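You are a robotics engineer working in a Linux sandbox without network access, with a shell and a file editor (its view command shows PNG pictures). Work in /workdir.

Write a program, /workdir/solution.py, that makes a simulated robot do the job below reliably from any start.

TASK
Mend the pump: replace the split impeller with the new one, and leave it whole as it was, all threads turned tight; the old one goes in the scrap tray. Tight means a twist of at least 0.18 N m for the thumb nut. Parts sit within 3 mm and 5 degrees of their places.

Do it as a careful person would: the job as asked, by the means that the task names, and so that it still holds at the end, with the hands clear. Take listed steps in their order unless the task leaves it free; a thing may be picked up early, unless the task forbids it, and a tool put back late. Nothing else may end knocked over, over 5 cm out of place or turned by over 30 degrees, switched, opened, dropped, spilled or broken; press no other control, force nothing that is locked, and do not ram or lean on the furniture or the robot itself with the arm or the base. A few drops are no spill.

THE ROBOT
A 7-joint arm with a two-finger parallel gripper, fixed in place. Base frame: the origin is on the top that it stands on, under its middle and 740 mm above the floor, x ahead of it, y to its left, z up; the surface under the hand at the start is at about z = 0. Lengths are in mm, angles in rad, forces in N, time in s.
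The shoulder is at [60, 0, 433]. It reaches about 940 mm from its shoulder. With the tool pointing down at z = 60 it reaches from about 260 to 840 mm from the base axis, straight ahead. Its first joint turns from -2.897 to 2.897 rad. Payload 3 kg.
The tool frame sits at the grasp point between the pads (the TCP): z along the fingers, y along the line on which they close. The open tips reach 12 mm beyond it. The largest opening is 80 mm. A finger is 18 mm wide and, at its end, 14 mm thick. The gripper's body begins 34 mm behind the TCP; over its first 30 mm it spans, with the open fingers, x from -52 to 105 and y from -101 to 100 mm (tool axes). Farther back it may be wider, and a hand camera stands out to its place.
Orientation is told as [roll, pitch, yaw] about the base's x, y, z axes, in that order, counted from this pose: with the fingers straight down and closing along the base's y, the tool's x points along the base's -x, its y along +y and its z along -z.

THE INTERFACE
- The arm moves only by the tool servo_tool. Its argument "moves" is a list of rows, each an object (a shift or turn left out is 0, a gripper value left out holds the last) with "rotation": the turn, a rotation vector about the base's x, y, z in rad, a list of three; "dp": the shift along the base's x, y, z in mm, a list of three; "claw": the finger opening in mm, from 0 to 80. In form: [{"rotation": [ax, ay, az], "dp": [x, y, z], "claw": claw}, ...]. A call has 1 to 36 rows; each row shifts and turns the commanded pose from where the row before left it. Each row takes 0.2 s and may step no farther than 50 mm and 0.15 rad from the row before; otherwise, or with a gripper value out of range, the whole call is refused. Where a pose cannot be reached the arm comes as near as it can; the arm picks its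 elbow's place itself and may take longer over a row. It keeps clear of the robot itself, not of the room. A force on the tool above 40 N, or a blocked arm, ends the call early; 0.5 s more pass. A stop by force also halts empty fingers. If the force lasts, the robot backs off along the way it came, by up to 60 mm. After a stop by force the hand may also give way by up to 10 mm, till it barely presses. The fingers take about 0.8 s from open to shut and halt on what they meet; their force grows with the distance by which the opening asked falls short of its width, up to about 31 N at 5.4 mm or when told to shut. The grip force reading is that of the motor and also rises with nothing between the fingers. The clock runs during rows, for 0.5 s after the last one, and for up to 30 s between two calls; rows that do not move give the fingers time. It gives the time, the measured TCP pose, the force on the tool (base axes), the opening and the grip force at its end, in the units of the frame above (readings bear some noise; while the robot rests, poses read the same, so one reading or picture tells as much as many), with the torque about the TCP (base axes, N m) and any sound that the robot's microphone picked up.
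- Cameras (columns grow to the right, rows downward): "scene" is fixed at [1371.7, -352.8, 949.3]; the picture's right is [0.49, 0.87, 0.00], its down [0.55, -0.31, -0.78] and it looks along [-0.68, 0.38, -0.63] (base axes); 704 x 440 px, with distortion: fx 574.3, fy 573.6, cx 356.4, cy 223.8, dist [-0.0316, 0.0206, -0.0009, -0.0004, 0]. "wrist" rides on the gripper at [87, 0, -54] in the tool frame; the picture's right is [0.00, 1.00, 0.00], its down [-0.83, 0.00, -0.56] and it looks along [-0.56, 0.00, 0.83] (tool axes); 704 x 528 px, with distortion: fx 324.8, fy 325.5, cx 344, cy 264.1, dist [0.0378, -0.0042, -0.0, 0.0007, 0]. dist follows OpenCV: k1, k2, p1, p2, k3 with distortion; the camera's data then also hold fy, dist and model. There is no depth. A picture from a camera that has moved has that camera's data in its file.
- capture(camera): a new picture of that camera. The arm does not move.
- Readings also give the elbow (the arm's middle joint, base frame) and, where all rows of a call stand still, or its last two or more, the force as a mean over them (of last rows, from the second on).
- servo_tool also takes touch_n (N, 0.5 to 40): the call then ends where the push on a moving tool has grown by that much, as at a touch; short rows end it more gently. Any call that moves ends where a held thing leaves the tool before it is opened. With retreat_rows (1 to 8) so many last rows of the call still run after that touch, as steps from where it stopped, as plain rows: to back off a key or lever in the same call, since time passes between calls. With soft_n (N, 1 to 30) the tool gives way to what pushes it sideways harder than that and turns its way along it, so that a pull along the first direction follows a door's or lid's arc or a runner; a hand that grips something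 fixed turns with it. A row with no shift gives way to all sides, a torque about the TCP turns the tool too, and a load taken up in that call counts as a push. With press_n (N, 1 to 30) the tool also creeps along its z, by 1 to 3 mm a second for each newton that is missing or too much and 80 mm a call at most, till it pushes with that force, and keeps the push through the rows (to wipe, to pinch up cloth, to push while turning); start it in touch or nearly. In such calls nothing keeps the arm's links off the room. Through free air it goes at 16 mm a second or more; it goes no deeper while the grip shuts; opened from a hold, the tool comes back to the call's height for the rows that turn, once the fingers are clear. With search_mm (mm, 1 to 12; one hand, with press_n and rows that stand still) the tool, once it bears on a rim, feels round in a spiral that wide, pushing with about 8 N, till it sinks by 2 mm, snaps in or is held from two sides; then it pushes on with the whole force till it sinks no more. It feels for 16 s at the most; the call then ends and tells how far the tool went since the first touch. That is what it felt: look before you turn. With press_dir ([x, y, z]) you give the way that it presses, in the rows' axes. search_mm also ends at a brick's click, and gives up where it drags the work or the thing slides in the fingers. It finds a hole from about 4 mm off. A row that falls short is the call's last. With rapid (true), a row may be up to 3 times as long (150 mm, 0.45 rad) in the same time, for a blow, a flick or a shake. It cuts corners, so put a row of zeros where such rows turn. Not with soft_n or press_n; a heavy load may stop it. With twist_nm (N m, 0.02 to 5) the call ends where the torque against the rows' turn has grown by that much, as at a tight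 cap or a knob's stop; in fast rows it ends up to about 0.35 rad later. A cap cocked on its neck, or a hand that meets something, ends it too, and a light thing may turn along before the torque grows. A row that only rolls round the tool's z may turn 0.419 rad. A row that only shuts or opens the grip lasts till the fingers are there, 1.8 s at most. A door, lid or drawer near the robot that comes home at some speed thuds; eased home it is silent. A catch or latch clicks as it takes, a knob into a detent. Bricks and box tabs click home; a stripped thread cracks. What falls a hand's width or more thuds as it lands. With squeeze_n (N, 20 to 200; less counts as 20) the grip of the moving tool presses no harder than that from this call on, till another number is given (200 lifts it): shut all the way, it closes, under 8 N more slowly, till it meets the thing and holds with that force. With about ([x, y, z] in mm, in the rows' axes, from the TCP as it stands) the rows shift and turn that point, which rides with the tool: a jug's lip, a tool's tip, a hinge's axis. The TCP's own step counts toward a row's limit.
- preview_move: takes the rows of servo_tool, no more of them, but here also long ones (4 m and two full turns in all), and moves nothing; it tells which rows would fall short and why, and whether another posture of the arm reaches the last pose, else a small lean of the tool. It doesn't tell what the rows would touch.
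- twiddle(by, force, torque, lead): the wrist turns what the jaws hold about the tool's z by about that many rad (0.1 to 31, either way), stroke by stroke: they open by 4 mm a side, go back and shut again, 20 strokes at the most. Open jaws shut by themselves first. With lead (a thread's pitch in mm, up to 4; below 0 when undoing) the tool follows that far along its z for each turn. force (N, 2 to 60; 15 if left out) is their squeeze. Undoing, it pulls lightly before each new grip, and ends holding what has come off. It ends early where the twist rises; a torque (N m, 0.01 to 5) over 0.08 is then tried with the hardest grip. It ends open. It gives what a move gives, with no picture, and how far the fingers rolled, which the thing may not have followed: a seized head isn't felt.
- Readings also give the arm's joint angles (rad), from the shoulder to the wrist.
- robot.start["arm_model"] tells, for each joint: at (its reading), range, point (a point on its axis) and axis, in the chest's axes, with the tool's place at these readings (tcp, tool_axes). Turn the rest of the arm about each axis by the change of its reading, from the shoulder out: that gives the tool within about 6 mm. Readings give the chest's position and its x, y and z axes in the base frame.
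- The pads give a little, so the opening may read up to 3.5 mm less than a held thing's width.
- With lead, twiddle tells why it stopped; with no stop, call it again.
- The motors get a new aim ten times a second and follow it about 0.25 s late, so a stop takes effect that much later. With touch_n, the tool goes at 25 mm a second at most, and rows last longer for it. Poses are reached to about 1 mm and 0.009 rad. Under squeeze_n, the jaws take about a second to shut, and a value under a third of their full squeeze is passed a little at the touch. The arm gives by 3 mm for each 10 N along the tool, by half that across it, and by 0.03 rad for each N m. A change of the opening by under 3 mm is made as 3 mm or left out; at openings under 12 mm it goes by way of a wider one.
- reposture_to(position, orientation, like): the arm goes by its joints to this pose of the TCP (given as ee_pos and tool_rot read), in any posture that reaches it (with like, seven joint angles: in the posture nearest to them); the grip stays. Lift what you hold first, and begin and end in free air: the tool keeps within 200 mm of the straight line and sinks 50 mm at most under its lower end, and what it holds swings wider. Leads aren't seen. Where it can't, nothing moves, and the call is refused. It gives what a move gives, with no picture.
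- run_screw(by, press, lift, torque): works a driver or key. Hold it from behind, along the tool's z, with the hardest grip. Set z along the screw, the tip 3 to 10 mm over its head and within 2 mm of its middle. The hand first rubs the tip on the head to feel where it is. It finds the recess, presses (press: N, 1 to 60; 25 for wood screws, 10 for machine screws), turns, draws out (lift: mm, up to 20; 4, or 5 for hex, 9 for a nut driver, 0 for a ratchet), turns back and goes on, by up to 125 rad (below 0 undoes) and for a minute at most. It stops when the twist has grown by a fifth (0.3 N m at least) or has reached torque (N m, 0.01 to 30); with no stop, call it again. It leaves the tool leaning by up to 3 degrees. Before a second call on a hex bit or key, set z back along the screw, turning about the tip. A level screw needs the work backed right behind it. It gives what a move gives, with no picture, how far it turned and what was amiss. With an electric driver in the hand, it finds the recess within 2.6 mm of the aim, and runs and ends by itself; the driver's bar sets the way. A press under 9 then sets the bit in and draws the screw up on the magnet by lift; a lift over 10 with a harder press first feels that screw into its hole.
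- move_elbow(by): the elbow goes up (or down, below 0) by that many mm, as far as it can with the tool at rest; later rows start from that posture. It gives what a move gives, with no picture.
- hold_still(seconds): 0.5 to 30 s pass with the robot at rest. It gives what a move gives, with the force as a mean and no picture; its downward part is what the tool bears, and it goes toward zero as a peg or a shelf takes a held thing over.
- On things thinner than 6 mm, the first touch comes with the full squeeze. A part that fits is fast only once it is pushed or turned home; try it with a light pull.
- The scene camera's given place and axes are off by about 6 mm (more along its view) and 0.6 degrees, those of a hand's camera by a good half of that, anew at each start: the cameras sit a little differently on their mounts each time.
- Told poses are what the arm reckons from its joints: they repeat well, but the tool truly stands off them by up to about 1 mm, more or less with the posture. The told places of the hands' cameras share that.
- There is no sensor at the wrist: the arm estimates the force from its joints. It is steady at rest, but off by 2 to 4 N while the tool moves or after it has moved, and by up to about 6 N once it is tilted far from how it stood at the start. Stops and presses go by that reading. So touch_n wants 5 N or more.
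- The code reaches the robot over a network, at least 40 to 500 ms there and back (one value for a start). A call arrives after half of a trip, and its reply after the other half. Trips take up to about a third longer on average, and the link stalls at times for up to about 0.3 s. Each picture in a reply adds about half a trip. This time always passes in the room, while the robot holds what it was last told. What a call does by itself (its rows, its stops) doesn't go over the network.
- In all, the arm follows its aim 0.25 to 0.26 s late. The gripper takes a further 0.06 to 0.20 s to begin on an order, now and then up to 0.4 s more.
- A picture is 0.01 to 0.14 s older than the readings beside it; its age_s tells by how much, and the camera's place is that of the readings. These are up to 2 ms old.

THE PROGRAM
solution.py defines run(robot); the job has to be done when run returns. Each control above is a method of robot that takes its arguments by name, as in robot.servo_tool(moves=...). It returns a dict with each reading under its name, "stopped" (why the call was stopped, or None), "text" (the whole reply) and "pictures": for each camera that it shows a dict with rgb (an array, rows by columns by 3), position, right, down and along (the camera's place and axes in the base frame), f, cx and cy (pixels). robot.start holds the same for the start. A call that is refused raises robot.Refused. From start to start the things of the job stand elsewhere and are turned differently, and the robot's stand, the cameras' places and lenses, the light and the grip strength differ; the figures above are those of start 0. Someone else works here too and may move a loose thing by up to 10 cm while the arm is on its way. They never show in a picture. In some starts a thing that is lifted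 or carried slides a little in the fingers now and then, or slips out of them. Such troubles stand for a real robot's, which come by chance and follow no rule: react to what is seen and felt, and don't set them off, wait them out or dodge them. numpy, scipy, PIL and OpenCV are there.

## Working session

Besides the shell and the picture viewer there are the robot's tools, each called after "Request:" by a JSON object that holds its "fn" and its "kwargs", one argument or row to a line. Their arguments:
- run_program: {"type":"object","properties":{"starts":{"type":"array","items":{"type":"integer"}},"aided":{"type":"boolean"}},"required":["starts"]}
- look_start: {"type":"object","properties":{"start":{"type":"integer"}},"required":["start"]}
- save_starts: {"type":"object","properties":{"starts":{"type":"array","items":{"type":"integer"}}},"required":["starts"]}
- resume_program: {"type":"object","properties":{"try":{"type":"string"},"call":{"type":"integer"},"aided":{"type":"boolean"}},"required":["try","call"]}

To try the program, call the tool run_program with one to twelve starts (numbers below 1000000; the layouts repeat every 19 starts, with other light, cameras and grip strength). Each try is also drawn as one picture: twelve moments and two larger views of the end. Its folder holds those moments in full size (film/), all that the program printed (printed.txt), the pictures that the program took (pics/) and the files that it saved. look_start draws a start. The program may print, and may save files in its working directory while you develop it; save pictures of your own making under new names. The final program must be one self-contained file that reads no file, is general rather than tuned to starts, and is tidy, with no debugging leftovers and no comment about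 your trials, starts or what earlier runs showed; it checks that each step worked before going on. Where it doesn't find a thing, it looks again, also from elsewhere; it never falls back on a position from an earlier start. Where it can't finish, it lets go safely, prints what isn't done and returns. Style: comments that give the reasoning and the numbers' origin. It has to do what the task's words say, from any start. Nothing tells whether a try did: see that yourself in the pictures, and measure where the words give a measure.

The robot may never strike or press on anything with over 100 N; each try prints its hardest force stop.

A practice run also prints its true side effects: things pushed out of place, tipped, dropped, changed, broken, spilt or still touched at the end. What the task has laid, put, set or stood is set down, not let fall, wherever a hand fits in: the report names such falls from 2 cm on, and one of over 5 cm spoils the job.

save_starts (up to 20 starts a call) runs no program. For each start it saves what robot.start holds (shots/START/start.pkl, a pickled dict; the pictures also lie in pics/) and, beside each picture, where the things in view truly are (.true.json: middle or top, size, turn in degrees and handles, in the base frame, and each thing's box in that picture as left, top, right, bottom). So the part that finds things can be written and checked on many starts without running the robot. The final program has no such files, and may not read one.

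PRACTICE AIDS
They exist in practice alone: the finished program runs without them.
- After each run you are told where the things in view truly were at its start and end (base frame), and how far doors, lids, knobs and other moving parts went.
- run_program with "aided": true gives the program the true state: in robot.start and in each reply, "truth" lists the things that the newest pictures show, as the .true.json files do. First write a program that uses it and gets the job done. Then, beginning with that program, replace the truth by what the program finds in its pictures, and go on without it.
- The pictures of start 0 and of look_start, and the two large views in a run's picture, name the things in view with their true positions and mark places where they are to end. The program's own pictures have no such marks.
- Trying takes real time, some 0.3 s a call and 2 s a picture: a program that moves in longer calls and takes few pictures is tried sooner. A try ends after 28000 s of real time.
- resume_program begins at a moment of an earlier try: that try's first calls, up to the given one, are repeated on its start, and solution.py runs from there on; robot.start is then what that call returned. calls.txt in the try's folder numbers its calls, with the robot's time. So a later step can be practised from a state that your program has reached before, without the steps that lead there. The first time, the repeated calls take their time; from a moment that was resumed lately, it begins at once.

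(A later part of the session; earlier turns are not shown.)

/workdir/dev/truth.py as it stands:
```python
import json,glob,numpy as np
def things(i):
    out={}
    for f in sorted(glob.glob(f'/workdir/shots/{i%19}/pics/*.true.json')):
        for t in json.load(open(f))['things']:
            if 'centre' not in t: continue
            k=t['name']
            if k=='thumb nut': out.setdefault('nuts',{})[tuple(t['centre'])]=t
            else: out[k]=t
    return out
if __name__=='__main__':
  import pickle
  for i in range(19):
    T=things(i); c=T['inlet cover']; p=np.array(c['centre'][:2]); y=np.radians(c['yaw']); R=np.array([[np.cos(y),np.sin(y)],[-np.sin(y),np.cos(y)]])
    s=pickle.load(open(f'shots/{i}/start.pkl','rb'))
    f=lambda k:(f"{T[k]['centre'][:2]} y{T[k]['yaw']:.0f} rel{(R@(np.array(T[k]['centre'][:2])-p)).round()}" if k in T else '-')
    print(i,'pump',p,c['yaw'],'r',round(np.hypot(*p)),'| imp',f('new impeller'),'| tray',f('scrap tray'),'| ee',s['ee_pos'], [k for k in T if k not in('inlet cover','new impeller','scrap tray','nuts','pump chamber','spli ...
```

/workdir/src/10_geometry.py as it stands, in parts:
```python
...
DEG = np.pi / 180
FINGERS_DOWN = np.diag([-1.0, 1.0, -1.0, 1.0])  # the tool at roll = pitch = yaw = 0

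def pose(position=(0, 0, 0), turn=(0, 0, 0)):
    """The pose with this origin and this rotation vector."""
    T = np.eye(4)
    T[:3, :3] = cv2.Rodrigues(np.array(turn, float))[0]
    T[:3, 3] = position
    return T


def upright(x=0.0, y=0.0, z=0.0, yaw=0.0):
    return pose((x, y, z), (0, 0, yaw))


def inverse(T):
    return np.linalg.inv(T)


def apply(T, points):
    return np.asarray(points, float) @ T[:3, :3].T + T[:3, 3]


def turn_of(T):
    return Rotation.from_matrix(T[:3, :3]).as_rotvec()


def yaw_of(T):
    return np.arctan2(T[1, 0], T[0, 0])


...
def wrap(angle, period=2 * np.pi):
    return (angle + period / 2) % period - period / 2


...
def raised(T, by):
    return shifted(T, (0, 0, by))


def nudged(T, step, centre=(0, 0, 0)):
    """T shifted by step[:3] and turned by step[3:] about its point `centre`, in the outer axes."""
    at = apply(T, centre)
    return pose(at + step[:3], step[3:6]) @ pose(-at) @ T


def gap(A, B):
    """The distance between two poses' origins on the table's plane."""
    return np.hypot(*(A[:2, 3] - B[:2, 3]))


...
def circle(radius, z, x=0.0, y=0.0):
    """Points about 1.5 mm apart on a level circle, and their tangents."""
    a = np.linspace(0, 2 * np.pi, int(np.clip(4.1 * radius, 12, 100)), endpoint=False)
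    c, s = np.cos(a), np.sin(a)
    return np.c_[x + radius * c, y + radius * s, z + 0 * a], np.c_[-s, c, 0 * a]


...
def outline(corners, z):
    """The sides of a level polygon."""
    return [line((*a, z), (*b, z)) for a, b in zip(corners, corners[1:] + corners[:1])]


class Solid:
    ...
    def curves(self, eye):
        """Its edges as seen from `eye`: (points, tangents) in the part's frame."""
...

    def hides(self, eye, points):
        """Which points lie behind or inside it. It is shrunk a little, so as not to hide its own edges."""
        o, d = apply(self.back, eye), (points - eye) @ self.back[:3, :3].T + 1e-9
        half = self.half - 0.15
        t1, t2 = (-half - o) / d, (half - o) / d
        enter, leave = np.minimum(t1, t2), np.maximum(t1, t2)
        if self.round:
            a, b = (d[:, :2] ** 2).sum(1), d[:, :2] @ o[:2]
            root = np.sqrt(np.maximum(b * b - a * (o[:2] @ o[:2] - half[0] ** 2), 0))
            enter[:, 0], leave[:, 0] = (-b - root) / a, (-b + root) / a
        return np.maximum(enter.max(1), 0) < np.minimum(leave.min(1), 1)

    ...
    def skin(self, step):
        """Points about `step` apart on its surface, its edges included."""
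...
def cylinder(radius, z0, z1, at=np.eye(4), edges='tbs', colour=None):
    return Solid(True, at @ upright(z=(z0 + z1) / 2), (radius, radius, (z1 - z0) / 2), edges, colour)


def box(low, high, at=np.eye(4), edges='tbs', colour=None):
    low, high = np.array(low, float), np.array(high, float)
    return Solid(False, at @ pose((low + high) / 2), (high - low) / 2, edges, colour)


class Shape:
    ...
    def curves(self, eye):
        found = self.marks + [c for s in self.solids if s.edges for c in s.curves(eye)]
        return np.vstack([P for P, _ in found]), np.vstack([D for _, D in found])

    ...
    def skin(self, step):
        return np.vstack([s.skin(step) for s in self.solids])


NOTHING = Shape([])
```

View /workdir/dev/m.png

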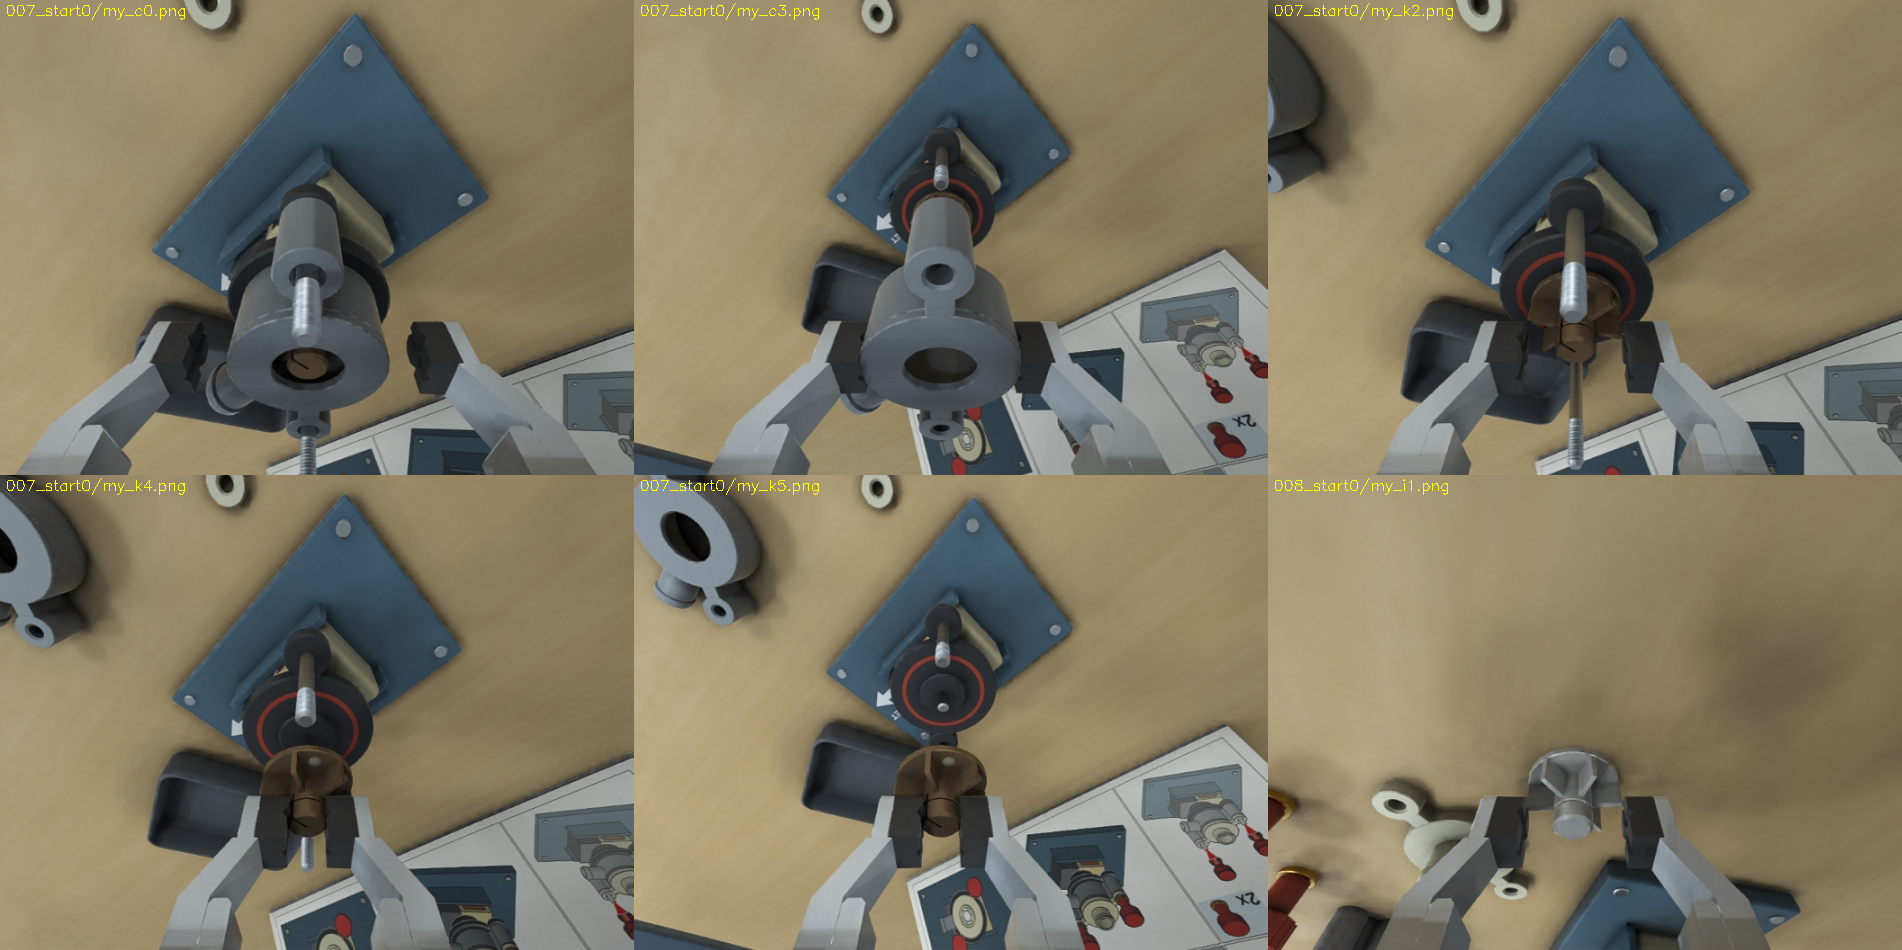

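```bash
cd /workdir; python3 -c "
import pickle,numpy as np
for i in range(19):
    s=pickle.load(open(f'shots/{i}/start.pkl','rb')); m=s['arm_model']; P=np.array(m['point']); w=s['pictures']['wrist']
    print(i,s['chest position'],s['chest axes'][0],P[0],np.linalg.norm(P[3]-P[0]).round(),np.linalg.norm(P[4]-P[3]).round(),s['joint angles'],s['tool_rot'],w['f'],w['rgb'].shape,s['pictures']['scene']['position'])
"
cat > src/20_parts.py <<'EOF'


# --------------------------------------------------------------------------
# The things of the job. Sizes were measured on the parts in the hand camera.
# Each stands on z = 0 of its own frame; the pump's x points out of its outlet.
# --------------------------------------------------------------------------

# A tint is (log red/green, log blue/green) less the same of the table, so the
# light's colour and strength drop out of it.
WOOD, RED, BLUE, GREY, CREAM, BROWN = (0, 0), (0.8, 0.2), (-0.41, 0.45), (-0.16, 0.3), (-0.11, 0.18), (0.17, 0)

STUDS = [upright(yaw=a) @ upright(40) for a in (45 * DEG, 225 * DEG)]
STUD_TIP = 114.5
PITCH = 1.0  # of the studs' right-hand thread
THREAD_TURNS = 6.0  # from a nut's seat to where it comes free


def ears(height, colour):
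    """The two bored ears by which the chamber and the cover sit on the studs."""
    return Shape([cylinder(9, 0, height, stud, colour=colour) for stud in STUDS]
                 + [box((-14, -4, 0), (-8.5, 4, height), stud, edges='') for stud in STUDS],
                 [circle(4.5, height, *stud[:2, 3]) for stud in STUDS])


def impeller(colour):
    vanes = [box((5, -1, 1), (18, 1, 13.4), upright(yaw=k * 60 * DEG), edges='t') for k in range(6)]
    return Shape([cylinder(18, 0, 3.1, edges='tb', colour=colour), cylinder(7, 1, 22, edges='ts', colour=colour)] + vanes)


ARROW = [(44.9, -9.3), (63.2, -9.3), (63.2, -15.2), (76.5, -6.1), (63.2, 3.0), (63.2, -2.9), (44.9, -2.9)]
MOTOR = Shape(
    [box((-80, -55, 0), (80, 55, 9), edges='t', colour=BLUE),
     box((-37, -31, 8), (37, 31, 25), edges=''), box((-36, -25, 8), (34, 25, 63), edges=''),
     cylinder(32, 63, 70, edges='t'), cylinder(12.7, 70, 73, edges=''), cylinder(3, 73, 86.4, edges='t')]
    + [solid for stud in STUDS for solid in (cylinder(9, 63, 70.6, stud, edges='t'),
                                             cylinder(2.95, 70, 113, stud, edges='s'),
                                             cylinder(2, 110, STUD_TIP, stud, edges='t'))],
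    [circle(3.35, 11.7, x, y) for x in (-70, 70) for y in (-45, 45)]  # the plate's screws
    + [circle(22.2, 70.5), circle(24.6, 70.5)] + outline(ARROW, 9.1))  # the sealing ring, the arrow

OUTLET = pose((0, 0, 13.3), (0, 90 * DEG, 0))
CHAMBER = ears(26, GREY) + Shape(
    [cylinder(26, 0, 26, colour=GREY), cylinder(9.1, 20, 44.6, OUTLET, edges='s', colour=GREY),
     cylinder(9.7, 44.6, 49.4, OUTLET)], [circle(11.9, 26)])
COVER = ears(6, CREAM) + Shape(
    [cylinder(26, 0, 6, colour=CREAM), cylinder(13.1, 2, 17, edges='s', colour=CREAM),
     cylinder(13.85, 17, 19, edges='t'), cylinder(12.7, 17, 21, edges='t')], [circle(10, 21)])
NUT = Shape([cylinder(8.6, 0, 3.5, edges='tb'), cylinder(6.95, 1, 22, edges='s', colour=RED),
             cylinder(13.1, 21.2, 31.8, colour=RED)])
WHOLE_PUMP = (MOTOR + CHAMBER.at(upright(z=70)) + COVER.at(upright(z=96))
              + NUT.at(STUDS[0] @ upright(z=102)) + NUT.at(STUDS[1] @ upright(z=102)))


def fingers(opening, spare=0.0):
    """The two fingers in the tool's frame, `spare` larger than they are."""
    y = opening / 2
    return Shape([box(np.subtract(low, spare), np.add(high, spare), upright(yaw=a), edges='') for a in (0, np.pi)
                  for low, high in (((-9.5, y + 1, -11), (9.5, y + 15, 12)), ((-11, y + 4, -40), (11, y + 31, -11)))])


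# The rest of the hand, in the tool's frame: body, flange, camera, and the box opposite the camera.
PALM = Shape([box((-32, -102, -104), (32, 102, -35)), box((-44, -95, -150), (44, 95, -104)),
              box((30, -22, -88), (118, 22, -38)), box((-53, -20, -80), (-30, 20, -38))])
EOF
cat > src/30_vision.py <<'EOF'


# --------------------------------------------------------------------------
# Seeing
# --------------------------------------------------------------------------

class View:
    """A picture with its camera's pose and lens. `hand` is what of the robot shows in it."""

    def __init__(self, picture, hand=NOTHING, mount=np.eye(4), wood=None):
        axes = np.array([picture[key] for key in ('right', 'down', 'along')]).T
        self.camera = pose(picture['position'], Rotation.from_matrix(axes).as_rotvec()) @ mount
        self.lens = np.array([[picture['f'], 0, picture['cx']], [0, picture['fy'], picture['cy']], [0, 0, 1]])
        self.distortion = np.array(picture['dist'], float)
        rgb = picture['rgb'].astype(np.float32)
        self.size = np.array(rgb.shape[1::-1])
        self.image = cv2.GaussianBlur(rgb, (0, 0), 0.6)  # just enough to calm the grain
        self.hand, self.open = hand, ~self.silhouette(hand)
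        logs = np.log(cv2.GaussianBlur(rgb, (0, 0), 1.0) + 4)
        tone = np.dstack([logs[..., 0] - logs[..., 1], logs[..., 2] - logs[..., 1], logs.mean(2)])
        self.wood = self.table_tone(tone, wood)
        self.tint, self.light = (tone - self.wood)[..., :2], (tone - self.wood)[..., 2]

    @property
    def eye(self):
        return self.camera[:3, 3]

    def table_tone(self, tone, known):
        """The table is the yellowest large area within reach: start there and move to the nearest mode."""
        v, u = np.mgrid[0:self.size[1]:6, 0:self.size[0]:6].reshape(2, -1)
        near = np.linalg.norm(self.onto(np.c_[u, v], 0), axis=1) < 1000
        tones = tone[v, u][near & self.open[v, u]]
        mode = known
        if known is None:
            mode = np.median(tones[tones[:, 1] <= np.percentile(tones[:, 1], 25)], axis=0)
        for _ in range(4):
            alike = np.linalg.norm((tones - mode)[:, :2], axis=1) < 0.06
            if alike.sum() > 200:
                mode = np.median(tones[alike], axis=0)
        return mode.astype(np.float32)

    def project(self, points, camera=None):
        q = apply(inverse(self.camera if camera is None else camera), points)
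        x, y = (q[..., k] / np.maximum(q[..., 2], 1e-3) for k in (0, 1))
        k1, k2, p1, p2, k3 = self.distortion
        r = np.minimum(x * x + y * y, 3)  # the lens's polynomial holds only within the picture
        gain = 1 + r * (k1 + r * (k2 + r * k3)) + 2 * (p1 * y + p2 * x).clip(-0.1, 0.1)
        return np.stack([x * gain + p2 * r, y * gain + p1 * r], -1) * self.lens.diagonal()[:2] + self.lens[:2, 2]

    def onto(self, pixels, z):
        """Where the rays of these pixels meet the level plane at height z."""
        flat = cv2.undistortPoints(np.array(pixels, float).reshape(-1, 1, 2), self.lens, self.distortion)[:, 0]
        rays = np.c_[flat, np.ones(len(flat))] @ self.camera[:3, :3].T
        return self.eye + rays * ((z - self.eye[2]) / np.minimum(rays[:, 2:], -1e-3))

    def sample(self, image, points):
        """The image's values at these places, and which of them are in view and not behind the hand."""
        uv = self.project(points)
        u, v = np.moveaxis(np.rint(uv.clip(0, self.size - 1)).astype(int), -1, 0)
        return image[v, u], ((uv >= 0) & (uv <= self.size - 1)).all(-1) & self.open[v, u]

    def silhouette(self, shape):
        mask = np.zeros(self.size[::-1], np.uint8)
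        for solid in shape.solids:
            corners = self.project(solid.corners()).clip(-5000, 5000)
            cv2.fillConvexPoly(mask, cv2.convexHull(np.rint(corners * 8).astype(np.int32)), 1, shift=3)
        return mask > 0

    def likeness(self, tint):
        """From 0 to 1, how near each pixel is to this tint. Strong tints vary more with gloss and shade."""
        spread = 0.07 + 0.22 * np.linalg.norm(tint)
        return np.exp(-(np.linalg.norm(self.tint - np.float32(tint), axis=2) / spread) ** 4)

    def edges_near(self, pixels, normals, reach):
        """For each pixel: how far along its normal the likeliest edge within `reach` lies, and its contrast."""
        steps = np.arange(-reach - 1, reach + 1.01, 0.5)
        profile = 0
        for side in (-1, 0, 1):  # averaged over three lines side by side
            at = (pixels + side * normals[:, ::-1] * (-1, 1))[:, None] + steps[:, None] * normals[:, None]
            profile = profile + cv2.remap(self.image, at.astype(np.float32), None, cv2.INTER_LINEAR) / 3
        slope = np.linalg.norm(profile[:, 2:] - profile[:, :-2], axis=2)
        before, here, after, steps = slope[:, :-2], slope[:, 1:-1], slope[:, 2:], steps[2:-2]
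        merit = (here >= before) * (here >= after) * np.sqrt(here) * np.exp(-(steps / reach) ** 2)
        best = np.arange(len(pixels)), merit.argmax(1)
        a, b, c = before[best], here[best], after[best]
        return steps[best[1]] + 0.25 * (a - c) / np.minimum(a - 2 * b + c, -1e-6), b * (merit[best] > 0)

    def match_edges(self, shape, others, reach):
        """The shape's visible edge points, with their normals in the picture, their offsets to the
        picture's edges, and a weight from 0 (grain) to 1 (a clear edge)."""
        points, tangents = shape.curves(self.eye)
        pixels = self.project(points)
        along = self.project(points + 0.1 * tangents) - pixels
        length = np.linalg.norm(along, axis=1)
        keep = ((pixels > 5) & (pixels < self.size - 6)).all(1) & (length > 0.3 * np.median(length))
        keep[keep] = ~(shape + others + self.hand).hides(self.eye, points[keep])
        if not keep.any():
            return np.zeros((0, 3)), np.zeros((0, 2)), np.zeros(0), np.zeros(0)
        normals = along[keep, ::-1] * (1, -1) / length[keep, None]
        offsets, contrast = self.edges_near(pixels[keep], normals, reach)
        return points[keep], normals, offsets, np.clip((contrast - 2.5) / 6, 0, 1)


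def fit(shape, guess, spread, views, others=NOTHING, reaches=(8, 5, 3, 2, 1.5), mount_spread=None):
    """Move a shape from `guess` till its edges lie on the pictures' edges.

    `spread` is how far off the guess may be (three shifts, three turns, in the base's axes); `reaches`
    is how many pixels each round looks for edges. With `mount_spread` the camera's seat on the hand
    is fitted as well. Returns the pose, the share of its edges that were found, and the seat's error."""
    sigma = np.r_[spread, [] if mount_spread is None else mount_spread]
    x = np.zeros(len(sigma))  # the unknowns, in units of their spreads

    def state(x):
        step = np.r_[x * sigma, np.zeros(6)]
        return nudged(guess, step[:6]), pose(step[6:9], step[9:12])

    cameras = [view.camera for view in views]
    for reach in reaches:
        (T, mount), slopes, offsets, weights = state(x), [], [], []
        nearby = [state(x + 1e-3 * unit) for unit in np.eye(len(x))]
        for view, camera in zip(views, cameras):
            view.camera = camera @ mount
            points, normals, offset, weight = view.match_edges(shape.at(T), others, reach)
            own, pixels = apply(inverse(T), points), view.project(points)
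            slopes.append(np.stack([((view.project(apply(U, own), camera @ m) - pixels) * normals).sum(1) / 1e-3
                                    for U, m in nearby], 1))
            offsets.append(offset)
            weights.append(weight)
            view.camera = camera
        J, offsets, weights = np.vstack(slopes), np.concatenate(offsets), np.concatenate(weights)
        step = np.zeros(len(x))
        for _ in range(6):  # reweighted least squares: edges of other things get little say
            w = weights / (1 + (3 * (J @ step - offsets) / reach) ** 2) ** 2
            step = np.linalg.solve((J.T * w) @ J + np.eye(len(x)), (J.T * w) @ offsets - x)
        x += step
    T, mount = state(x)
    found = (weights * (np.abs(J @ step - offsets) < 0.9)).sum() / max(len(weights), 40)
    return T, found, mount


def colour_match(shape, views, others=NOTHING):
    """From 0 to 1, how well the visible faces have the shape's colours; each colour counts alike."""
    scores = []
    for colour in {solid.colour for solid in shape.solids} - {None}:
        points = Shape([solid for solid in shape.solids if solid.colour == colour]).skin(6)
        values = []
        for view in views:
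            value, seen = view.sample(view.likeness(colour), points)
            seen[seen] = ~(shape + others).hides(view.eye, points[seen])
            values += list(value[seen])
        scores.append(np.sum(values) / max(len(values), 5))
    return np.prod(scores) ** (1 / len(scores))


def pump_guesses(views):
    """Poses at which the whole pump may stand, best first: wherever two red spots are as far apart as
    its two knobs. The leaflet shows such spots too, so each guess is rated by the pump's colours."""
    guesses = []
    for view in views:
        _, _, stats, centres = cv2.connectedComponentsWithStats((view.likeness(RED) > 0.5).astype(np.uint8))
        spots = view.onto(centres, 124)[:, :2]  # the height of the red of a seated nut
        area = stats[:, 4] * (np.linalg.norm(view.onto(centres, 124) - view.eye, axis=1) / view.lens[0, 0]) ** 2
        spots = spots[(area > 150) & (area < 1500) & (np.linalg.norm(spots, axis=1) < 1000)]  # a nut shows 400 to 700 mm^2
        for a in spots:
            for b in spots:
                if abs(np.linalg.norm(a - b) - 80) < 16:
                    guesses.append(upright(*(a + b) / 2, yaw=np.arctan2(*(a - b)[::-1]) - 45 * DEG))
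    rated = [(colour_match(WHOLE_PUMP.at(T), views), T) for T in guesses]
    return sorted(rated, key=lambda item: -item[0])
EOF
python3 - <<'EOF'
import re
s=open('/workdir/src/10_geometry.py').read()
s=s.replace('''    def hides(self, eye, points):
        """Which points lie behind''','''    def corners(self):
        """Points whose hull is the solid."""
        a = np.arange(16) * np.pi / 8
        ring = np.c_[np.cos(a), np.sin(a)] if self.round else [(1, 1), (-1, 1), (-1, -1), (1, -1)]
        return apply(self.frame, np.array([(x, y, z) for x, y in ring for z in (-1, 1)]) * self.half)

    def hides(self, eye, points):
        """Which points lie behind''')
open('/workdir/src/10_geometry.py','w').write(s)
EOF
cat > dev/load.py <<'EOF'
import sys,glob,pickle,json,time
sys.path.insert(0,'/workdir/dev')
for _f in sorted(glob.glob('/workdir/src/[1-8]*.py')): exec(compile(open(_f).read(),_f,'exec'))
from truth import things
np.set_printoptions(precision=2,suppress=True,linewidth=200)
def tool_of(r): return pose(r['ee_pos'],Rotation.from_euler('xyz',r['tool_rot']).as_rotvec())@FINGERS_DOWN
def true_pose(t): return upright(*t['centre'][:2],yaw=t['yaw']*DEG)
EOF
cat > dev/t1.py <<'EOF'
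exec(open('/workdir/dev/load.py').read())
for i in range(19):
    s=pickle.load(open(f'shots/{i}/start.pkl','rb')); t=time.time()
    vs=[View(s['pictures']['scene']),View(s['pictures']['wrist'],fingers(80,2).at(tool_of(s)))]
    G=pump_guesses(vs); P=true_pose(things(i)['inlet cover'])
    print(i,vs[0].wood,vs[1].wood,[(round(float(a),2),round(gap(T,P)),round(wrap(yaw_of(T)-yaw_of(P))/DEG)) for a,T in G[:8]],round(time.time()-t,1))
EOF
python3 dev/t1.py
```

```text
0 [-0.0, -0.1, 433.0] [1.0, 0.0, 0.0] [60.  0.  0.] 327.0 393.0 [-0.01, -0.278, -0.005, 2.562, 0.0, 0.859, -0.014] [0.002, 0.0, -0.003] 324.8 (528, 704, 3) [1371.7 -352.8  949.3]
1 [0.1, 0.1, 433.1] [1.0, 0.0004, 0.0] [60.  0.  0.] 327.0 393.0 [1.272, -0.258, 0.632, 2.534, 0.209, 0.827, 1.751] [0.0, 0.004, -0.006] 324.8 (528, 704, 3) [-186.9 1075.9  759.4]
2 [0.0, 0.2, 433.1] [1.0, -0.0004, 0.0] [60.  0.  0.] 327.0 393.0 [0.33, -0.068, -0.353, 2.4, -0.031, 0.806, 0.002] [0.0, -0.002, -0.001] 324.8 (528, 704, 3) [1089.9   -8.8  805.9]
3 [0.2, -0.1, 433.0] [1.0, 0.0002, 0.0] [60.  0.  0.] 327.0 393.0 [1.101, -0.164, 0.045, 2.37, 0.009, 0.934, 1.138] [0.001, 0.0, 0.002] 324.8 (528, 704, 3) [802.9 847.  581.8]
4 [0.2, 0.1, 433.1] [1.0, 0.0002, 0.0] [60.  0.  0.] 327.0 393.0 [0.347, -0.122, 0.059, 2.363, 0.009, 0.901, 0.401] [0.0, 0.0, -0.002] 324.8 (528, 704, 3) [874.8 614.5 774.9]
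5 [-0.0, 0.1, 433.0] [1.0, 0.0002, 0.0] [60.  0.  0.] 327.0 393.0 [0.777, -0.195, 0.054, 2.569, 0.014, 0.77, 0.819] [0.0, 0.0, 0.001] 324.8 (528, 704, 3) [1009.5  826.3  676.8]
6 [-0.1, 0.1, 433.0] [1.0, -0.0004, 0.0] [60.  0.  0.] 327.0 393.0 [0.108, -0.672, -0.333, 2.751, -0.237, 1.047, -0.037] [0.0, 0.0, 0.0] 324.8 (528, 704, 3) [1131.5 -213.3  771.2]
7 [-0.0, 0.1, 433.1] [1.0, -0.0004, 0.0] [60.  0.  0.] 327.0 393.0 [0.237, -0.127, 0.045, 2.621, 0.01, 0.648, 0.276] [0.0, 0.0, 0.0] 324.8 (528, 704, 3) [1506.8 -225.3  909.7]
8 [0.1, 0.2, 432.9] [1.0, -0.0004, 0.0] [60.  0.  0.] 327.0 393.0 [1.121, -0.054, 0.037, 2.332, 0.003, 0.866, 1.155] [0.0, 0.0, -0.002] 324.8 (528, 704, 3) [1124.3  -45.3  684.5]
9 [-0.1, 0.2, 432.8] [1.0, -0.0004, 0.0] [60.  0.  0.] 327.0 393.0 [0.464, 0.024, 0.005, 2.344, 0.002, 0.775, 0.471] [0.002, 0.0, -0.001] 324.8 (528, 704, 3) [ 849.3 -484.3  610.4]
10 [0.0, -0.1, 433.0] [1.0, 0.0, 0.0] [60.  0.  0.] 327.0 393.0 [0.04, -0.258, -0.349, 2.445, -0.108, 0.944, -0.234] [0.0, 0.002, 0.0] 324.8 (528, 704, 3) [1037.5 -299.4  847. ]
11 [-0.1, 0.1, 433.0] [1.0, -0.0004, 0.0] [60.  0.  0.] 327.0 393.0 [0.44, -0.08, 0.052, 2.496, 0.007, 0.724, 0.487] [0.0, 0.0, 0.0] 324.8 (528, 704, 3) [ 158.6 -266.5  867.1]
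12 [0.1, -0.1, 433.1] [1.0, 0.0, 0.0] [60.  0.  0.] 327.0 393.0 [0.389, -0.182, -0.613, 2.328, -0.124, 0.965, -0.147] [0.002, 0.0, 0.0] 324.8 (528, 704, 3) [1052.2 -268.4  676.2]
13 [0.0, -0.0, 433.2] [1.0, 0.0, 0.0] [60.  0.  0.] 327.0 393.0 [0.267, -0.187, 0.04, 2.601, 0.01, 0.726, 0.3] [0.0, 0.0, -0.001] 324.8 (528, 704, 3) [984.2 518.6 764. ]
14 [0.0, -0.1, 433.1] [1.0, -0.0004, 0.0] [60.  0.  0.] 327.0 393.0 [0.658, 0.08, 0.016, 2.339, -0.002, 0.723, 0.675] [0.0, 0.0, 0.0] 324.8 (528, 704, 3) [ 137.4 -213.   795.9]
15 [-0.2, -0.0, 433.0] [1.0, 0.0, 0.0] [60.  0.  0.] 327.0 393.0 [-0.028, -0.26, -0.007, 2.573, -0.002, 0.829, -0.035] [0.0, 0.0, 0.0] 324.8 (528, 704, 3) [ 984.6 -449.8  471.7]
16 [0.1, -0.2, 433.1] [1.0, -0.0004, 0.0] [60.  0.  0.] 327.0 393.0 [0.314, -0.175, 0.042, 2.602, 0.01, 0.716, 0.347] [0.0, 0.0, 0.0] 324.8 (528, 704, 3) [1157.8 -277.5  705.1]
17 [0.1, -0.1, 433.1] [1.0, -0.0002, 0.0] [60.  0.  0.] 327.0 393.0 [1.709, -0.202, 0.269, 2.471, 0.07, 0.866, 1.927] [0.002, 0.0, 0.0] 324.8 (528, 704, 3) [ 764.5 1140.6 1065.4]
18 [0.1, -0.0, 433.0] [1.0, -0.0004, 0.0] [60.  0.  0.] 327.0 393.0 [0.161, -0.314, 0.03, 2.524, 0.009, 0.932, 0.182] [-0.002, 0.0, 0.0] 324.8 (528, 704, 3) [1197.   -97.   626.5]
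0 [ 0.11 -0.31  4.92] [ 0.1  -0.28  4.84] [(0.65, 1, 0), (0.63, 1, 180), (0.59, 11, 0), (0.58, 11, -180), (0.11, 228, -8), (0.11, 228, 172)] 0.6
1 [ 0.08 -0.33  4.85] [ 0.11 -0.35  4.98] [(0.68, 6, -1), (0.67, 6, 179)] 0.2
2 [ 0.18 -0.37  4.74] [ 0.15 -0.36  4.8 ] [(0.66, 12, 0), (0.65, 12, 180)] 0.2
3 [ 0.18 -0.33  5.07] [ 0.22 -0.34  5.03] [(0.62, 5, 0), (0.62, 4, 0), (0.62, 5, 180), (0.61, 4, -180)] 0.4
4 [ 0.09 -0.3   4.99] [ 0.1  -0.29  4.97] [(0.7, 10, -1), (0.68, 10, 179), (0.18, 277, -149), (0.16, 277, 31)] 0.4
5 [ 0.17 -0.39  4.77] [ 0.17 -0.4   4.92] [(0.66, 7, 0), (0.65, 7, -180), (0.62, 5, -1), (0.62, 5, 179)] 0.4
6 [ 0.15 -0.3   5.08] [ 0.09 -0.28  5.1 ] [(0.66, 6, 0), (0.64, 6, 180), (0.61, 5, -1), (0.6, 5, 179)] 0.4
7 [ 0.09 -0.26  4.93] [ 0.11 -0.25  4.9 ] [(0.64, 1, 0), (0.63, 1, 180), (0.56, 15, -2), (0.54, 15, 178), (0.2, 74, -126), (0.2, 74, 54), (0.09, 150, 1), (0.09, 150, -179)] 0.7
8 [ 0.12 -0.29  5.04] [ 0.22 -0.35  4.78] [(0.64, 1, 0), (0.64, 1, 180)] 0.2
9 [ 0.11 -0.29  5.03] [ 0.11 -0.27  5.12] [(0.55, 2, 0), (0.55, 28, -180), (0.55, 28, 0), (0.52, 2, 180), (0.23, 82, 144), (0.22, 82, -36), (0.17, 149, -153), (0.16, 149, 27)] 0.7
10 [ 0.19 -0.38  4.75] [ 0.28 -0.45  4.81] [(0.59, 12, -1), (0.58, 12, 179)] 0.2
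11 [ 0.14 -0.33  5.01] [ 0.1  -0.26  5.09] [(0.56, 16, -180), (0.56, 16, 0), (0.56, 3, -1), (0.54, 3, 179), (0.23, 234, 168), (0.23, 234, -12), (0.21, 232, 88), (0.21, 232, -92)] 0.8
12 [ 0.15 -0.34  4.78] [ 0.19 -0.35  4.87] [(0.71, 7, 0), (0.7, 7, 180), (0.07, 210, -140), (0.06, 210, 40)] 0.4
13 [ 0.19 -0.38  4.9 ] [ 0.16 -0.37  5.07] [(0.64, 2, 1), (0.62, 2, -179)] 0.2
14 [ 0.18 -0.35  4.9 ] [ 0.15 -0.32  4.87] [(0.61, 21, -180), (0.6, 21, 0), (0.52, 15, 2), (0.5, 15, -178)] 0.4
15 [ 0.15 -0.32  4.92] [ 0.12 -0.3   4.97] [(0.74, 3, 0), (0.74, 3, -180), (0.13, 195, 172), (0.13, 195, -8)] 0.4
16 [ 0.13 -0.36  4.83] [ 0.12 -0.33  5.12] [(0.62, 1, -1), (0.61, 1, 179), (0.58, 11, -1), (0.58, 11, 179)] 0.4
17 [ 0.13 -0.29  5.1 ] [ 0.13 -0.29  4.83] [(0.58, 9, -1), (0.56, 9, 179), (0.53, 6, -2), (0.51, 6, 178)] 0.4
18 [ 0.09 -0.29  4.84] [ 0.15 -0.3   5.09] [(0.66, 5, 0), (0.63, 5, 180), (0.62, 6, 0), (0.6, 6, -180), (0.15, 260, 172), (0.15, 260, -8)] 0.6
```

```bash
cd /workdir; cat > src/40_arm.py <<'EOF'


# --------------------------------------------------------------------------
# Moving
# --------------------------------------------------------------------------

class Trouble(Exception):
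    """A step did not go as it should."""


SHOULDER = np.array([60.0, 0.0, 433.0])
# The hand's twist is its yaw against the direction in which the arm points. The last joint
# lets it go from -2.08 to 3.65 rad; 0.3 is kept free at each end for the elbow's wandering.
TWIST_MIDDLE, TWIST_SPAN = 0.785, 2.56
STILL = {'dp': [0, 0, 0]}


def stance(tool):
    """A tool pose as (radius, direction, height, twist, lean about x, lean about y). Straight lines
    in these numbers go round the robot, and never through the last joint's stop."""
    x, y, _ = tool[:3, 3] - SHOULDER
    up = -tool[:3, 2]
    lean = np.cross((0, 0, 1), up) / np.sinc(np.arccos(np.clip(up[2], -1, 1)) / np.pi)
    direction = np.arctan2(y, x)
    twist = yaw_of(pose(turn=-lean) @ tool @ FINGERS_DOWN) - direction
    return np.array([np.hypot(x, y), direction, tool[2, 3], wrap(twist - TWIST_MIDDLE) + TWIST_MIDDLE, *lean[:2]])


def tool_at(radius, direction, height, twist, lean_x=0.0, lean_y=0.0):
    at = SHOULDER[0] + radius * np.cos(direction), radius * np.sin(direction), height
    return pose(at, (lean_x, lean_y, 0)) @ upright(yaw=direction + twist) @ FINGERS_DOWN


def wrist_of(tool):
    """The wrist's middle: by the arm's model, 207 mm behind the TCP and 88 mm in toward the robot."""
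    along = tool[:3, 2]
    sideways = np.cross((0, 0, 1), tool[:3, 3] - SHOULDER)
    outward = np.cross(along, sideways)
    return tool[:3, 3] - 207 * along - 88 * outward / np.linalg.norm(outward)


def within_reach(tool):
    """The arm's two long links hold the wrist from 212 to 719 mm off the shoulder."""
    return (214 < np.linalg.norm(wrist_of(tool) - SHOULDER) < 705
            and abs(stance(tool)[3] - TWIST_MIDDLE) < TWIST_SPAN)


def rows_along(poses, stride=40.0):
    """servo_tool's rows through these poses: at most `stride` mm and 0.14 rad each."""
    rows = []
    for a, b in zip(poses, poses[1:]):
        shift, turn = b[:3, 3] - a[:3, 3], turn_of(b @ inverse(a))
        n = max(1, int(np.ceil(max(np.linalg.norm(shift) / stride, np.linalg.norm(turn) / 0.14))))
        rows += [{'dp': list(shift / n), 'rotation': list(turn / n)}] * n
    return rows


def between(A, B, spacing=38.0):
    """Poses from A to B, evenly spaced in stance."""
    a, b = stance(A), stance(B)
    length = np.linalg.norm([b[0] - a[0], (b[1] - a[1]) * max(a[0], b[0]), b[2] - a[2]])
    turn = abs(b[1] + b[3] - a[1] - a[3]) + np.linalg.norm(b[4:] - a[4:])
    n = max(1, int(np.ceil(max(length / spacing, turn / 0.135))))
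    return [tool_at(*c) for c in np.linspace(a, b, n + 1)]


class Arm:
    def __init__(self, robot):
        self.robot = robot
        self.read(robot.start)

    def read(self, reply):
        turn = Rotation.from_euler('xyz', reply['tool_rot']).as_rotvec()
        self.tool = pose(reply['ee_pos'], turn) @ FINGERS_DOWN
        self.opening, self.reply = reply['grip_width'], reply
        return reply

    def call(self, control, **arguments):
        try:
            return self.read(getattr(self.robot, control)(**arguments))
        except self.robot.Refused as refusal:
            raise Trouble(f'the robot refused a move: {refusal}')

    def run(self, rows, **options):
        """Send rows, 36 a call; returns why they were stopped, or None."""
        for k in range(0, len(rows), 36):
            reply = self.call('servo_tool', moves=rows[k:k + 36], **options)
            if reply['stopped']:
                return reply['stopped']
        return None

    def grip(self, opening):
        self.run([{'claw': opening}])
EOF
cat > dev/collect.py <<'EOF'

import pickle, time
def run(robot):
    t0=time.time(); arm=Arm(robot); P=robot.start['pictures']
    views=[View(P['scene']),View(P['wrist'],fingers(80,2).at(arm.tool))]
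    T=pump_guesses(views)[0][1]
    r,az=stance(T@FINGERS_DOWN)[:2]
    def go(U):
        s=arm.run(rows_along(between(arm.tool,U))+[STILL]*2)
        print(s,(arm.tool[:3,3]-U[:3,3]).round(1),turn_of(arm.tool@inverse(U)).round(3),arm.reply['joint angles'],stance(arm.tool)[3].round(2),within_reach(U),'REACH' if 'reach' in arm.reply['text'] else '',arm.reply['time'])
    log=[]
    def snap():
        o=robot.capture(camera='wrist'); log.append(dict(pic=o['pictures']['wrist'],tool=arm.tool,w=arm.opening,truth=o.get('truth')))
    go(raised(arm.tool,max(0,380-arm.tool[2,3])))
    o=arm.call('move_elbow',by=100); print(o['text'])
    for tw in (-1.55,0,1.57,3.14): go(tool_at(max(r,400),az,380,tw)); snap()
    for tw in (3.14,1.57,0,-1.55): go(tool_at(max(r,310),az,210,tw)); snap()
    o=robot.preview_move(moves=[{'dp':[500,0,0]},{'dp':[-500,0,0]}]); print({k:v for k,v in o.items() if k not in('pictures','truth')})
    pickle.dump(dict(log=log,start=robot.start),open('survey.pkl','wb'))
EOF
cat src/[1-4]*.py dev/collect.py > solution.py
```

```text
(no output)
```

Request:
{"fn": "run_program", "kwargs": {
  "starts": [1,15],
  "aided": true
}}

```text
start 1: the program ran to its end; ended at 35 s after 19 calls; force stops 0; side effects: none; picture: runs/014_start1/film.png
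truly, at the start (base frame, mm): new impeller middle [161.0, 731.0, 11.0], turned 164.0 degrees; pump chamber middle [195.0, 593.0, 83.0], turned -90.0 degrees; inlet cover middle [195.0, 600.0, 106.0], turned -90.0 degrees; thumb nut middle [223.0, 572.0, 118.0], turned -90.0 degrees; thumb nut middle [166.0, 628.0, 118.0], turned -90.0 degrees; scrap tray top [216.0, 437.0, 4.0], turned 94.0 degrees; purple cotton reel middle [-55.0, 420.0, 28.0], turned -91.0 degrees
truly, at the end (base frame, mm): new impeller middle [161.0, 731.0, 11.0], turned 164.0 degrees; pump chamber middle [195.0, 593.0, 83.0], turned -90.0 degrees; inlet cover middle [195.0, 600.0, 106.0], turned -90.0 degrees; thumb nut middle [223.0, 572.0, 118.0], turned -90.0 degrees; thumb nut middle [166.0, 628.0, 118.0], turned -90.0 degrees; split impeller middle [195.0, 600.0, 84.0], turned -90.0 degrees; scrap tray top [216.0, 437.0, 4.0], turned 94.0 degrees; scrap tray middle [216.0, 437.0, 15.0], turned 94.0 degrees; pump leaflet middle [432.0, 709.0, 133.0], turned -84.0 degrees; purple cotton reel middle [-55.0, 420.0, 28.0], turned -91.0 degrees
None [ 0.6  0.1 -0.4] [ 0.  0. -0.] [1.398, -0.297, 0.494, 2.498, 0.18, 0.915, 1.77] -1.91 False  1.9
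time: 3.0
ee_pos: [-82.9, 414.7, 379.5]
tool_rot: [0.0, 0.004, -0.006]
contact_force: [0.9, -0.1, -2.4]
moment: [0.01, 0.1, 0.05]
grip_width: 80.0
grasp_force: 0.1
joint angles: [1.398, -0.297, 0.494, 2.498, 0.18, 0.915, 1.77]
elbow: [17.0, -16.1, 756.1]
out of reach, approached as far as the arm can: row 1
chest position: [0.1, 0.1, 433.1]
chest axes: [[1.0, 0.0, 0.0], [0.0, 1.0, 0.0], [0.0, 0.0, 1.0]]
None [ 0.2 -0.4 -0.2] [-0.004 -0.001  0.002] [1.073, 0.241, 0.29, 1.899, -0.082, 1.016, 1.604] -1.55 True  6.5
None [ 0.4  0.3 -0.3] [ 0.     0.002 -0.003] [0.913, 0.258, 0.463, 1.899, -0.133, 1.014, 0.093] -0.0 True  10.6
None [ 0.2  0.1 -0.6] [-0.    -0.002 -0.001] [0.791, 0.278, 0.597, 1.897, -0.183, 1.021, -1.447] 1.57 True  14.8
None [0.2 0.6 1.1] [ 0.003 -0.006  0.001] [0.592, 0.326, 0.822, 1.892, -0.283, 1.037, -2.953] 3.14 True  19.0
None [ 0.2 -0.6  0.1] [-0.002  0.    -0.001] [0.737, 0.607, 0.632, 1.969, -0.525, 0.737, -2.798] 3.14 True  21.7
None [ 0.5  1.  -0.5] [0.001 0.004 0.003] [1.0, 0.531, 0.351, 1.983, -0.276, 0.674, -1.393] 1.57 True  25.9
None [ 0.3 -0.1 -0.4] [-0.002  0.    -0.002] [1.288, 0.497, 0.056, 1.991, -0.042, 0.656, 0.028] -0.0 True  30.1
None [ 0.6 -0.4 -0.1] [-0.002  0.006  0.002] [1.567, 0.51, -0.23, 1.988, 0.188, 0.668, 1.421] -1.55 True  34.2
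{'stopped': None, 'text': 'would fall short: row 1, 2 (row 1: the arm is stretched; short by 91.0 mm and 0.0 rad; another posture of the arm reaches the last pose)', 'would fall short': 'row 1, 2 (row 1: the arm is stretched; short by 91.0 mm and 0.0 rad; another posture of the arm reaches the last pose)'}

start 15: the program ran to its end; ended at 28 s after 19 calls; force stops 0; side effects: none; picture: runs/014_start15/film.png
truly, at the start (base frame, mm): new impeller middle [493.0, 155.0, 11.0], turned 120.0 degrees; pump chamber middle [357.0, 145.0, 83.0], turned 0.0 degrees; inlet cover middle [350.0, 145.0, 106.0], turned 0.0 degrees; thumb nut middle [378.0, 173.0, 118.0], turned 0.0 degrees; thumb nut middle [322.0, 117.0, 118.0], turned 0.0 degrees; scrap tray top [489.0, 12.0, 4.0], turned 147.0 degrees; purple cotton reel middle [530.0, -105.0, 28.0], turned -1.0 degrees; scrap tray middle [489.0, 12.0, 15.0], turned 147.0 degrees
truly, at the end (base frame, mm): new impeller middle [493.0, 155.0, 11.0], turned 120.0 degrees; pump chamber middle [357.0, 145.0, 83.0], turned 0.0 degrees; inlet cover middle [350.0, 145.0, 106.0], turned 0.0 degrees; thumb nut middle [378.0, 173.0, 118.0], turned 0.0 degrees; thumb nut middle [322.0, 117.0, 118.0], turned 0.0 degrees; split impeller middle [350.0, 145.0, 84.0], turned 0.0 degrees; scrap tray top [489.0, 12.0, 4.0], turned 147.0 degrees; scrap tray middle [489.0, 12.0, 15.0], turned 147.0 degrees; pump leaflet middle [427.0, 392.0, 133.0], turned -12.0 degrees; purple cotton reel middle [530.0, -105.0, 28.0], turned -1.0 degrees; green cotton reel middle [170.0, -185.0, 28.0], turned -3.0 degrees
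None [-0.3  0.3  0. ] [0. 0. 0.] [-0.028, -0.305, -0.007, 2.541, -0.002, 0.906, -0.035] 0.04 True  1.6
time: 2.4
ee_pos: [484.7, -15.1, 379.9]
tool_rot: [0.0, 0.0, 0.0]
contact_force: [-0.8, -1.0, -1.1]
moment: [0.08, -0.12, 0.06]
grip_width: 80.1
grasp_force: 0.0
joint angles: [-0.028, -0.304, -0.007, 2.541, -0.002, 0.906, -0.035]
elbow: [44.0, -0.2, 759.0]
out of reach, approached as far as the arm can: row 1
chest position: [-0.2, -0.0, 433.0]
chest axes: [[1.0, 0.0, 0.0], [0.0, 1.0, 0.0], [0.0, 0.0, 1.0]]
None [ 0.2 -0.1 -0.1] [-0.005 -0.001 -0.001] [0.026, -0.419, 0.433, 2.608, 0.209, 0.93, 1.388] -1.55 True  5.2
None [ 0.3 -0.2 -0.3] [-0.006  0.005 -0.003] [0.281, -0.386, 0.182, 2.609, 0.082, 0.92, -0.061] -0.0 True  8.6
None [ 0.2 -0.1 -0.1] [-0.001  0.002  0.004] [0.527, -0.384, -0.063, 2.613, -0.03, 0.915, -1.552] 1.57 True  12.1
None [ 0.6 -0.3 -0.5] [-0.004 -0.002 -0.002] [0.773, -0.4, -0.305, 2.611, -0.154, 0.918, -3.016] 3.14 True  15.5
None [-0.4 -0.1  0.4] [-0.     0.005  0.006] [0.78, -0.15, -0.367, 2.967, -0.161, 0.325, -3.037] 3.15 True  17.5
None [-0.4  0.   0.2] [-0.001 -0.003 -0.001] [0.56, -0.143, -0.112, 2.974, -0.056, 0.309, -1.531] 1.57 True  21.0
None [-0.5  0.  -0.2] [ 0.004  0.002 -0.001] [0.354, -0.141, 0.129, 2.972, 0.07, 0.309, -0.047] -0.0 True  24.4
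None [-0.8 -0.2 -0.2] [ 0.003 -0.001  0.   ] [0.143, -0.15, 0.375, 2.972, 0.187, 0.312, 1.424] -1.55 True  27.8
{'stopped': None, 'text': 'every row is in reach', 'every row is in reach': ''}
```

```bash
cd /workdir; ls runs/014*
```

```text
runs/014_start1:
calls.txt
film
film.png
pics
printed.txt
solution.py
survey.pkl

runs/014_start15:
calls.txt
film
film.png
pics
printed.txt
solution.py
survey.pkl
```

```bash
cd /workdir; cat > dev/collect.py <<'EOF'

import pickle, time
def run(robot):
    t0=time.time(); arm=Arm(robot); P=robot.start['pictures']
    views=[View(P['scene']),View(P['wrist'],fingers(80,2).at(arm.tool))]
    T=pump_guesses(views)[0][1]
    r,az=stance(T@FINGERS_DOWN)[:2]
    def go(U):
        s=arm.run(rows_along(between(arm.tool,U))+[STILL]*2)
        if s or 'reach' in arm.reply['text']: print(s,(arm.tool[:3,3]-U[:3,3]).round(1),arm.reply['joint angles'])
    log=[]
    def snap():
        o=robot.capture(camera='wrist'); log.append(dict(pic=o['pictures']['wrist'],tool=arm.tool,w=arm.opening,truth=o.get('truth')))
    go(raised(arm.tool,max(0,380-arm.tool[2,3])))
    q=arm.reply['joint angles']
    if abs(q[2])>0.25:
        s=stance(arm.tool)
        o=arm.call('reposture_to',position=arm.reply['ee_pos'],orientation=arm.reply['tool_rot'],like=[s[1],q[1],0,q[3],0,q[5],-s[3]]); print(q,o['joint angles'],o['time'],o['ee_pos'])
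    for tw in (-1.55,0,1.57,3.14): go(tool_at(max(r,400),az,380,tw)); snap()
    for tw in (3.14,1.57,0,-1.55): go(tool_at(max(r,310),az,210,tw)); snap()
    pickle.dump(dict(log=log,start=robot.start),open('survey.pkl','wb'))
EOF
cat src/[1-4]*.py dev/collect.py > solution.py
```

```text
(no output)
```

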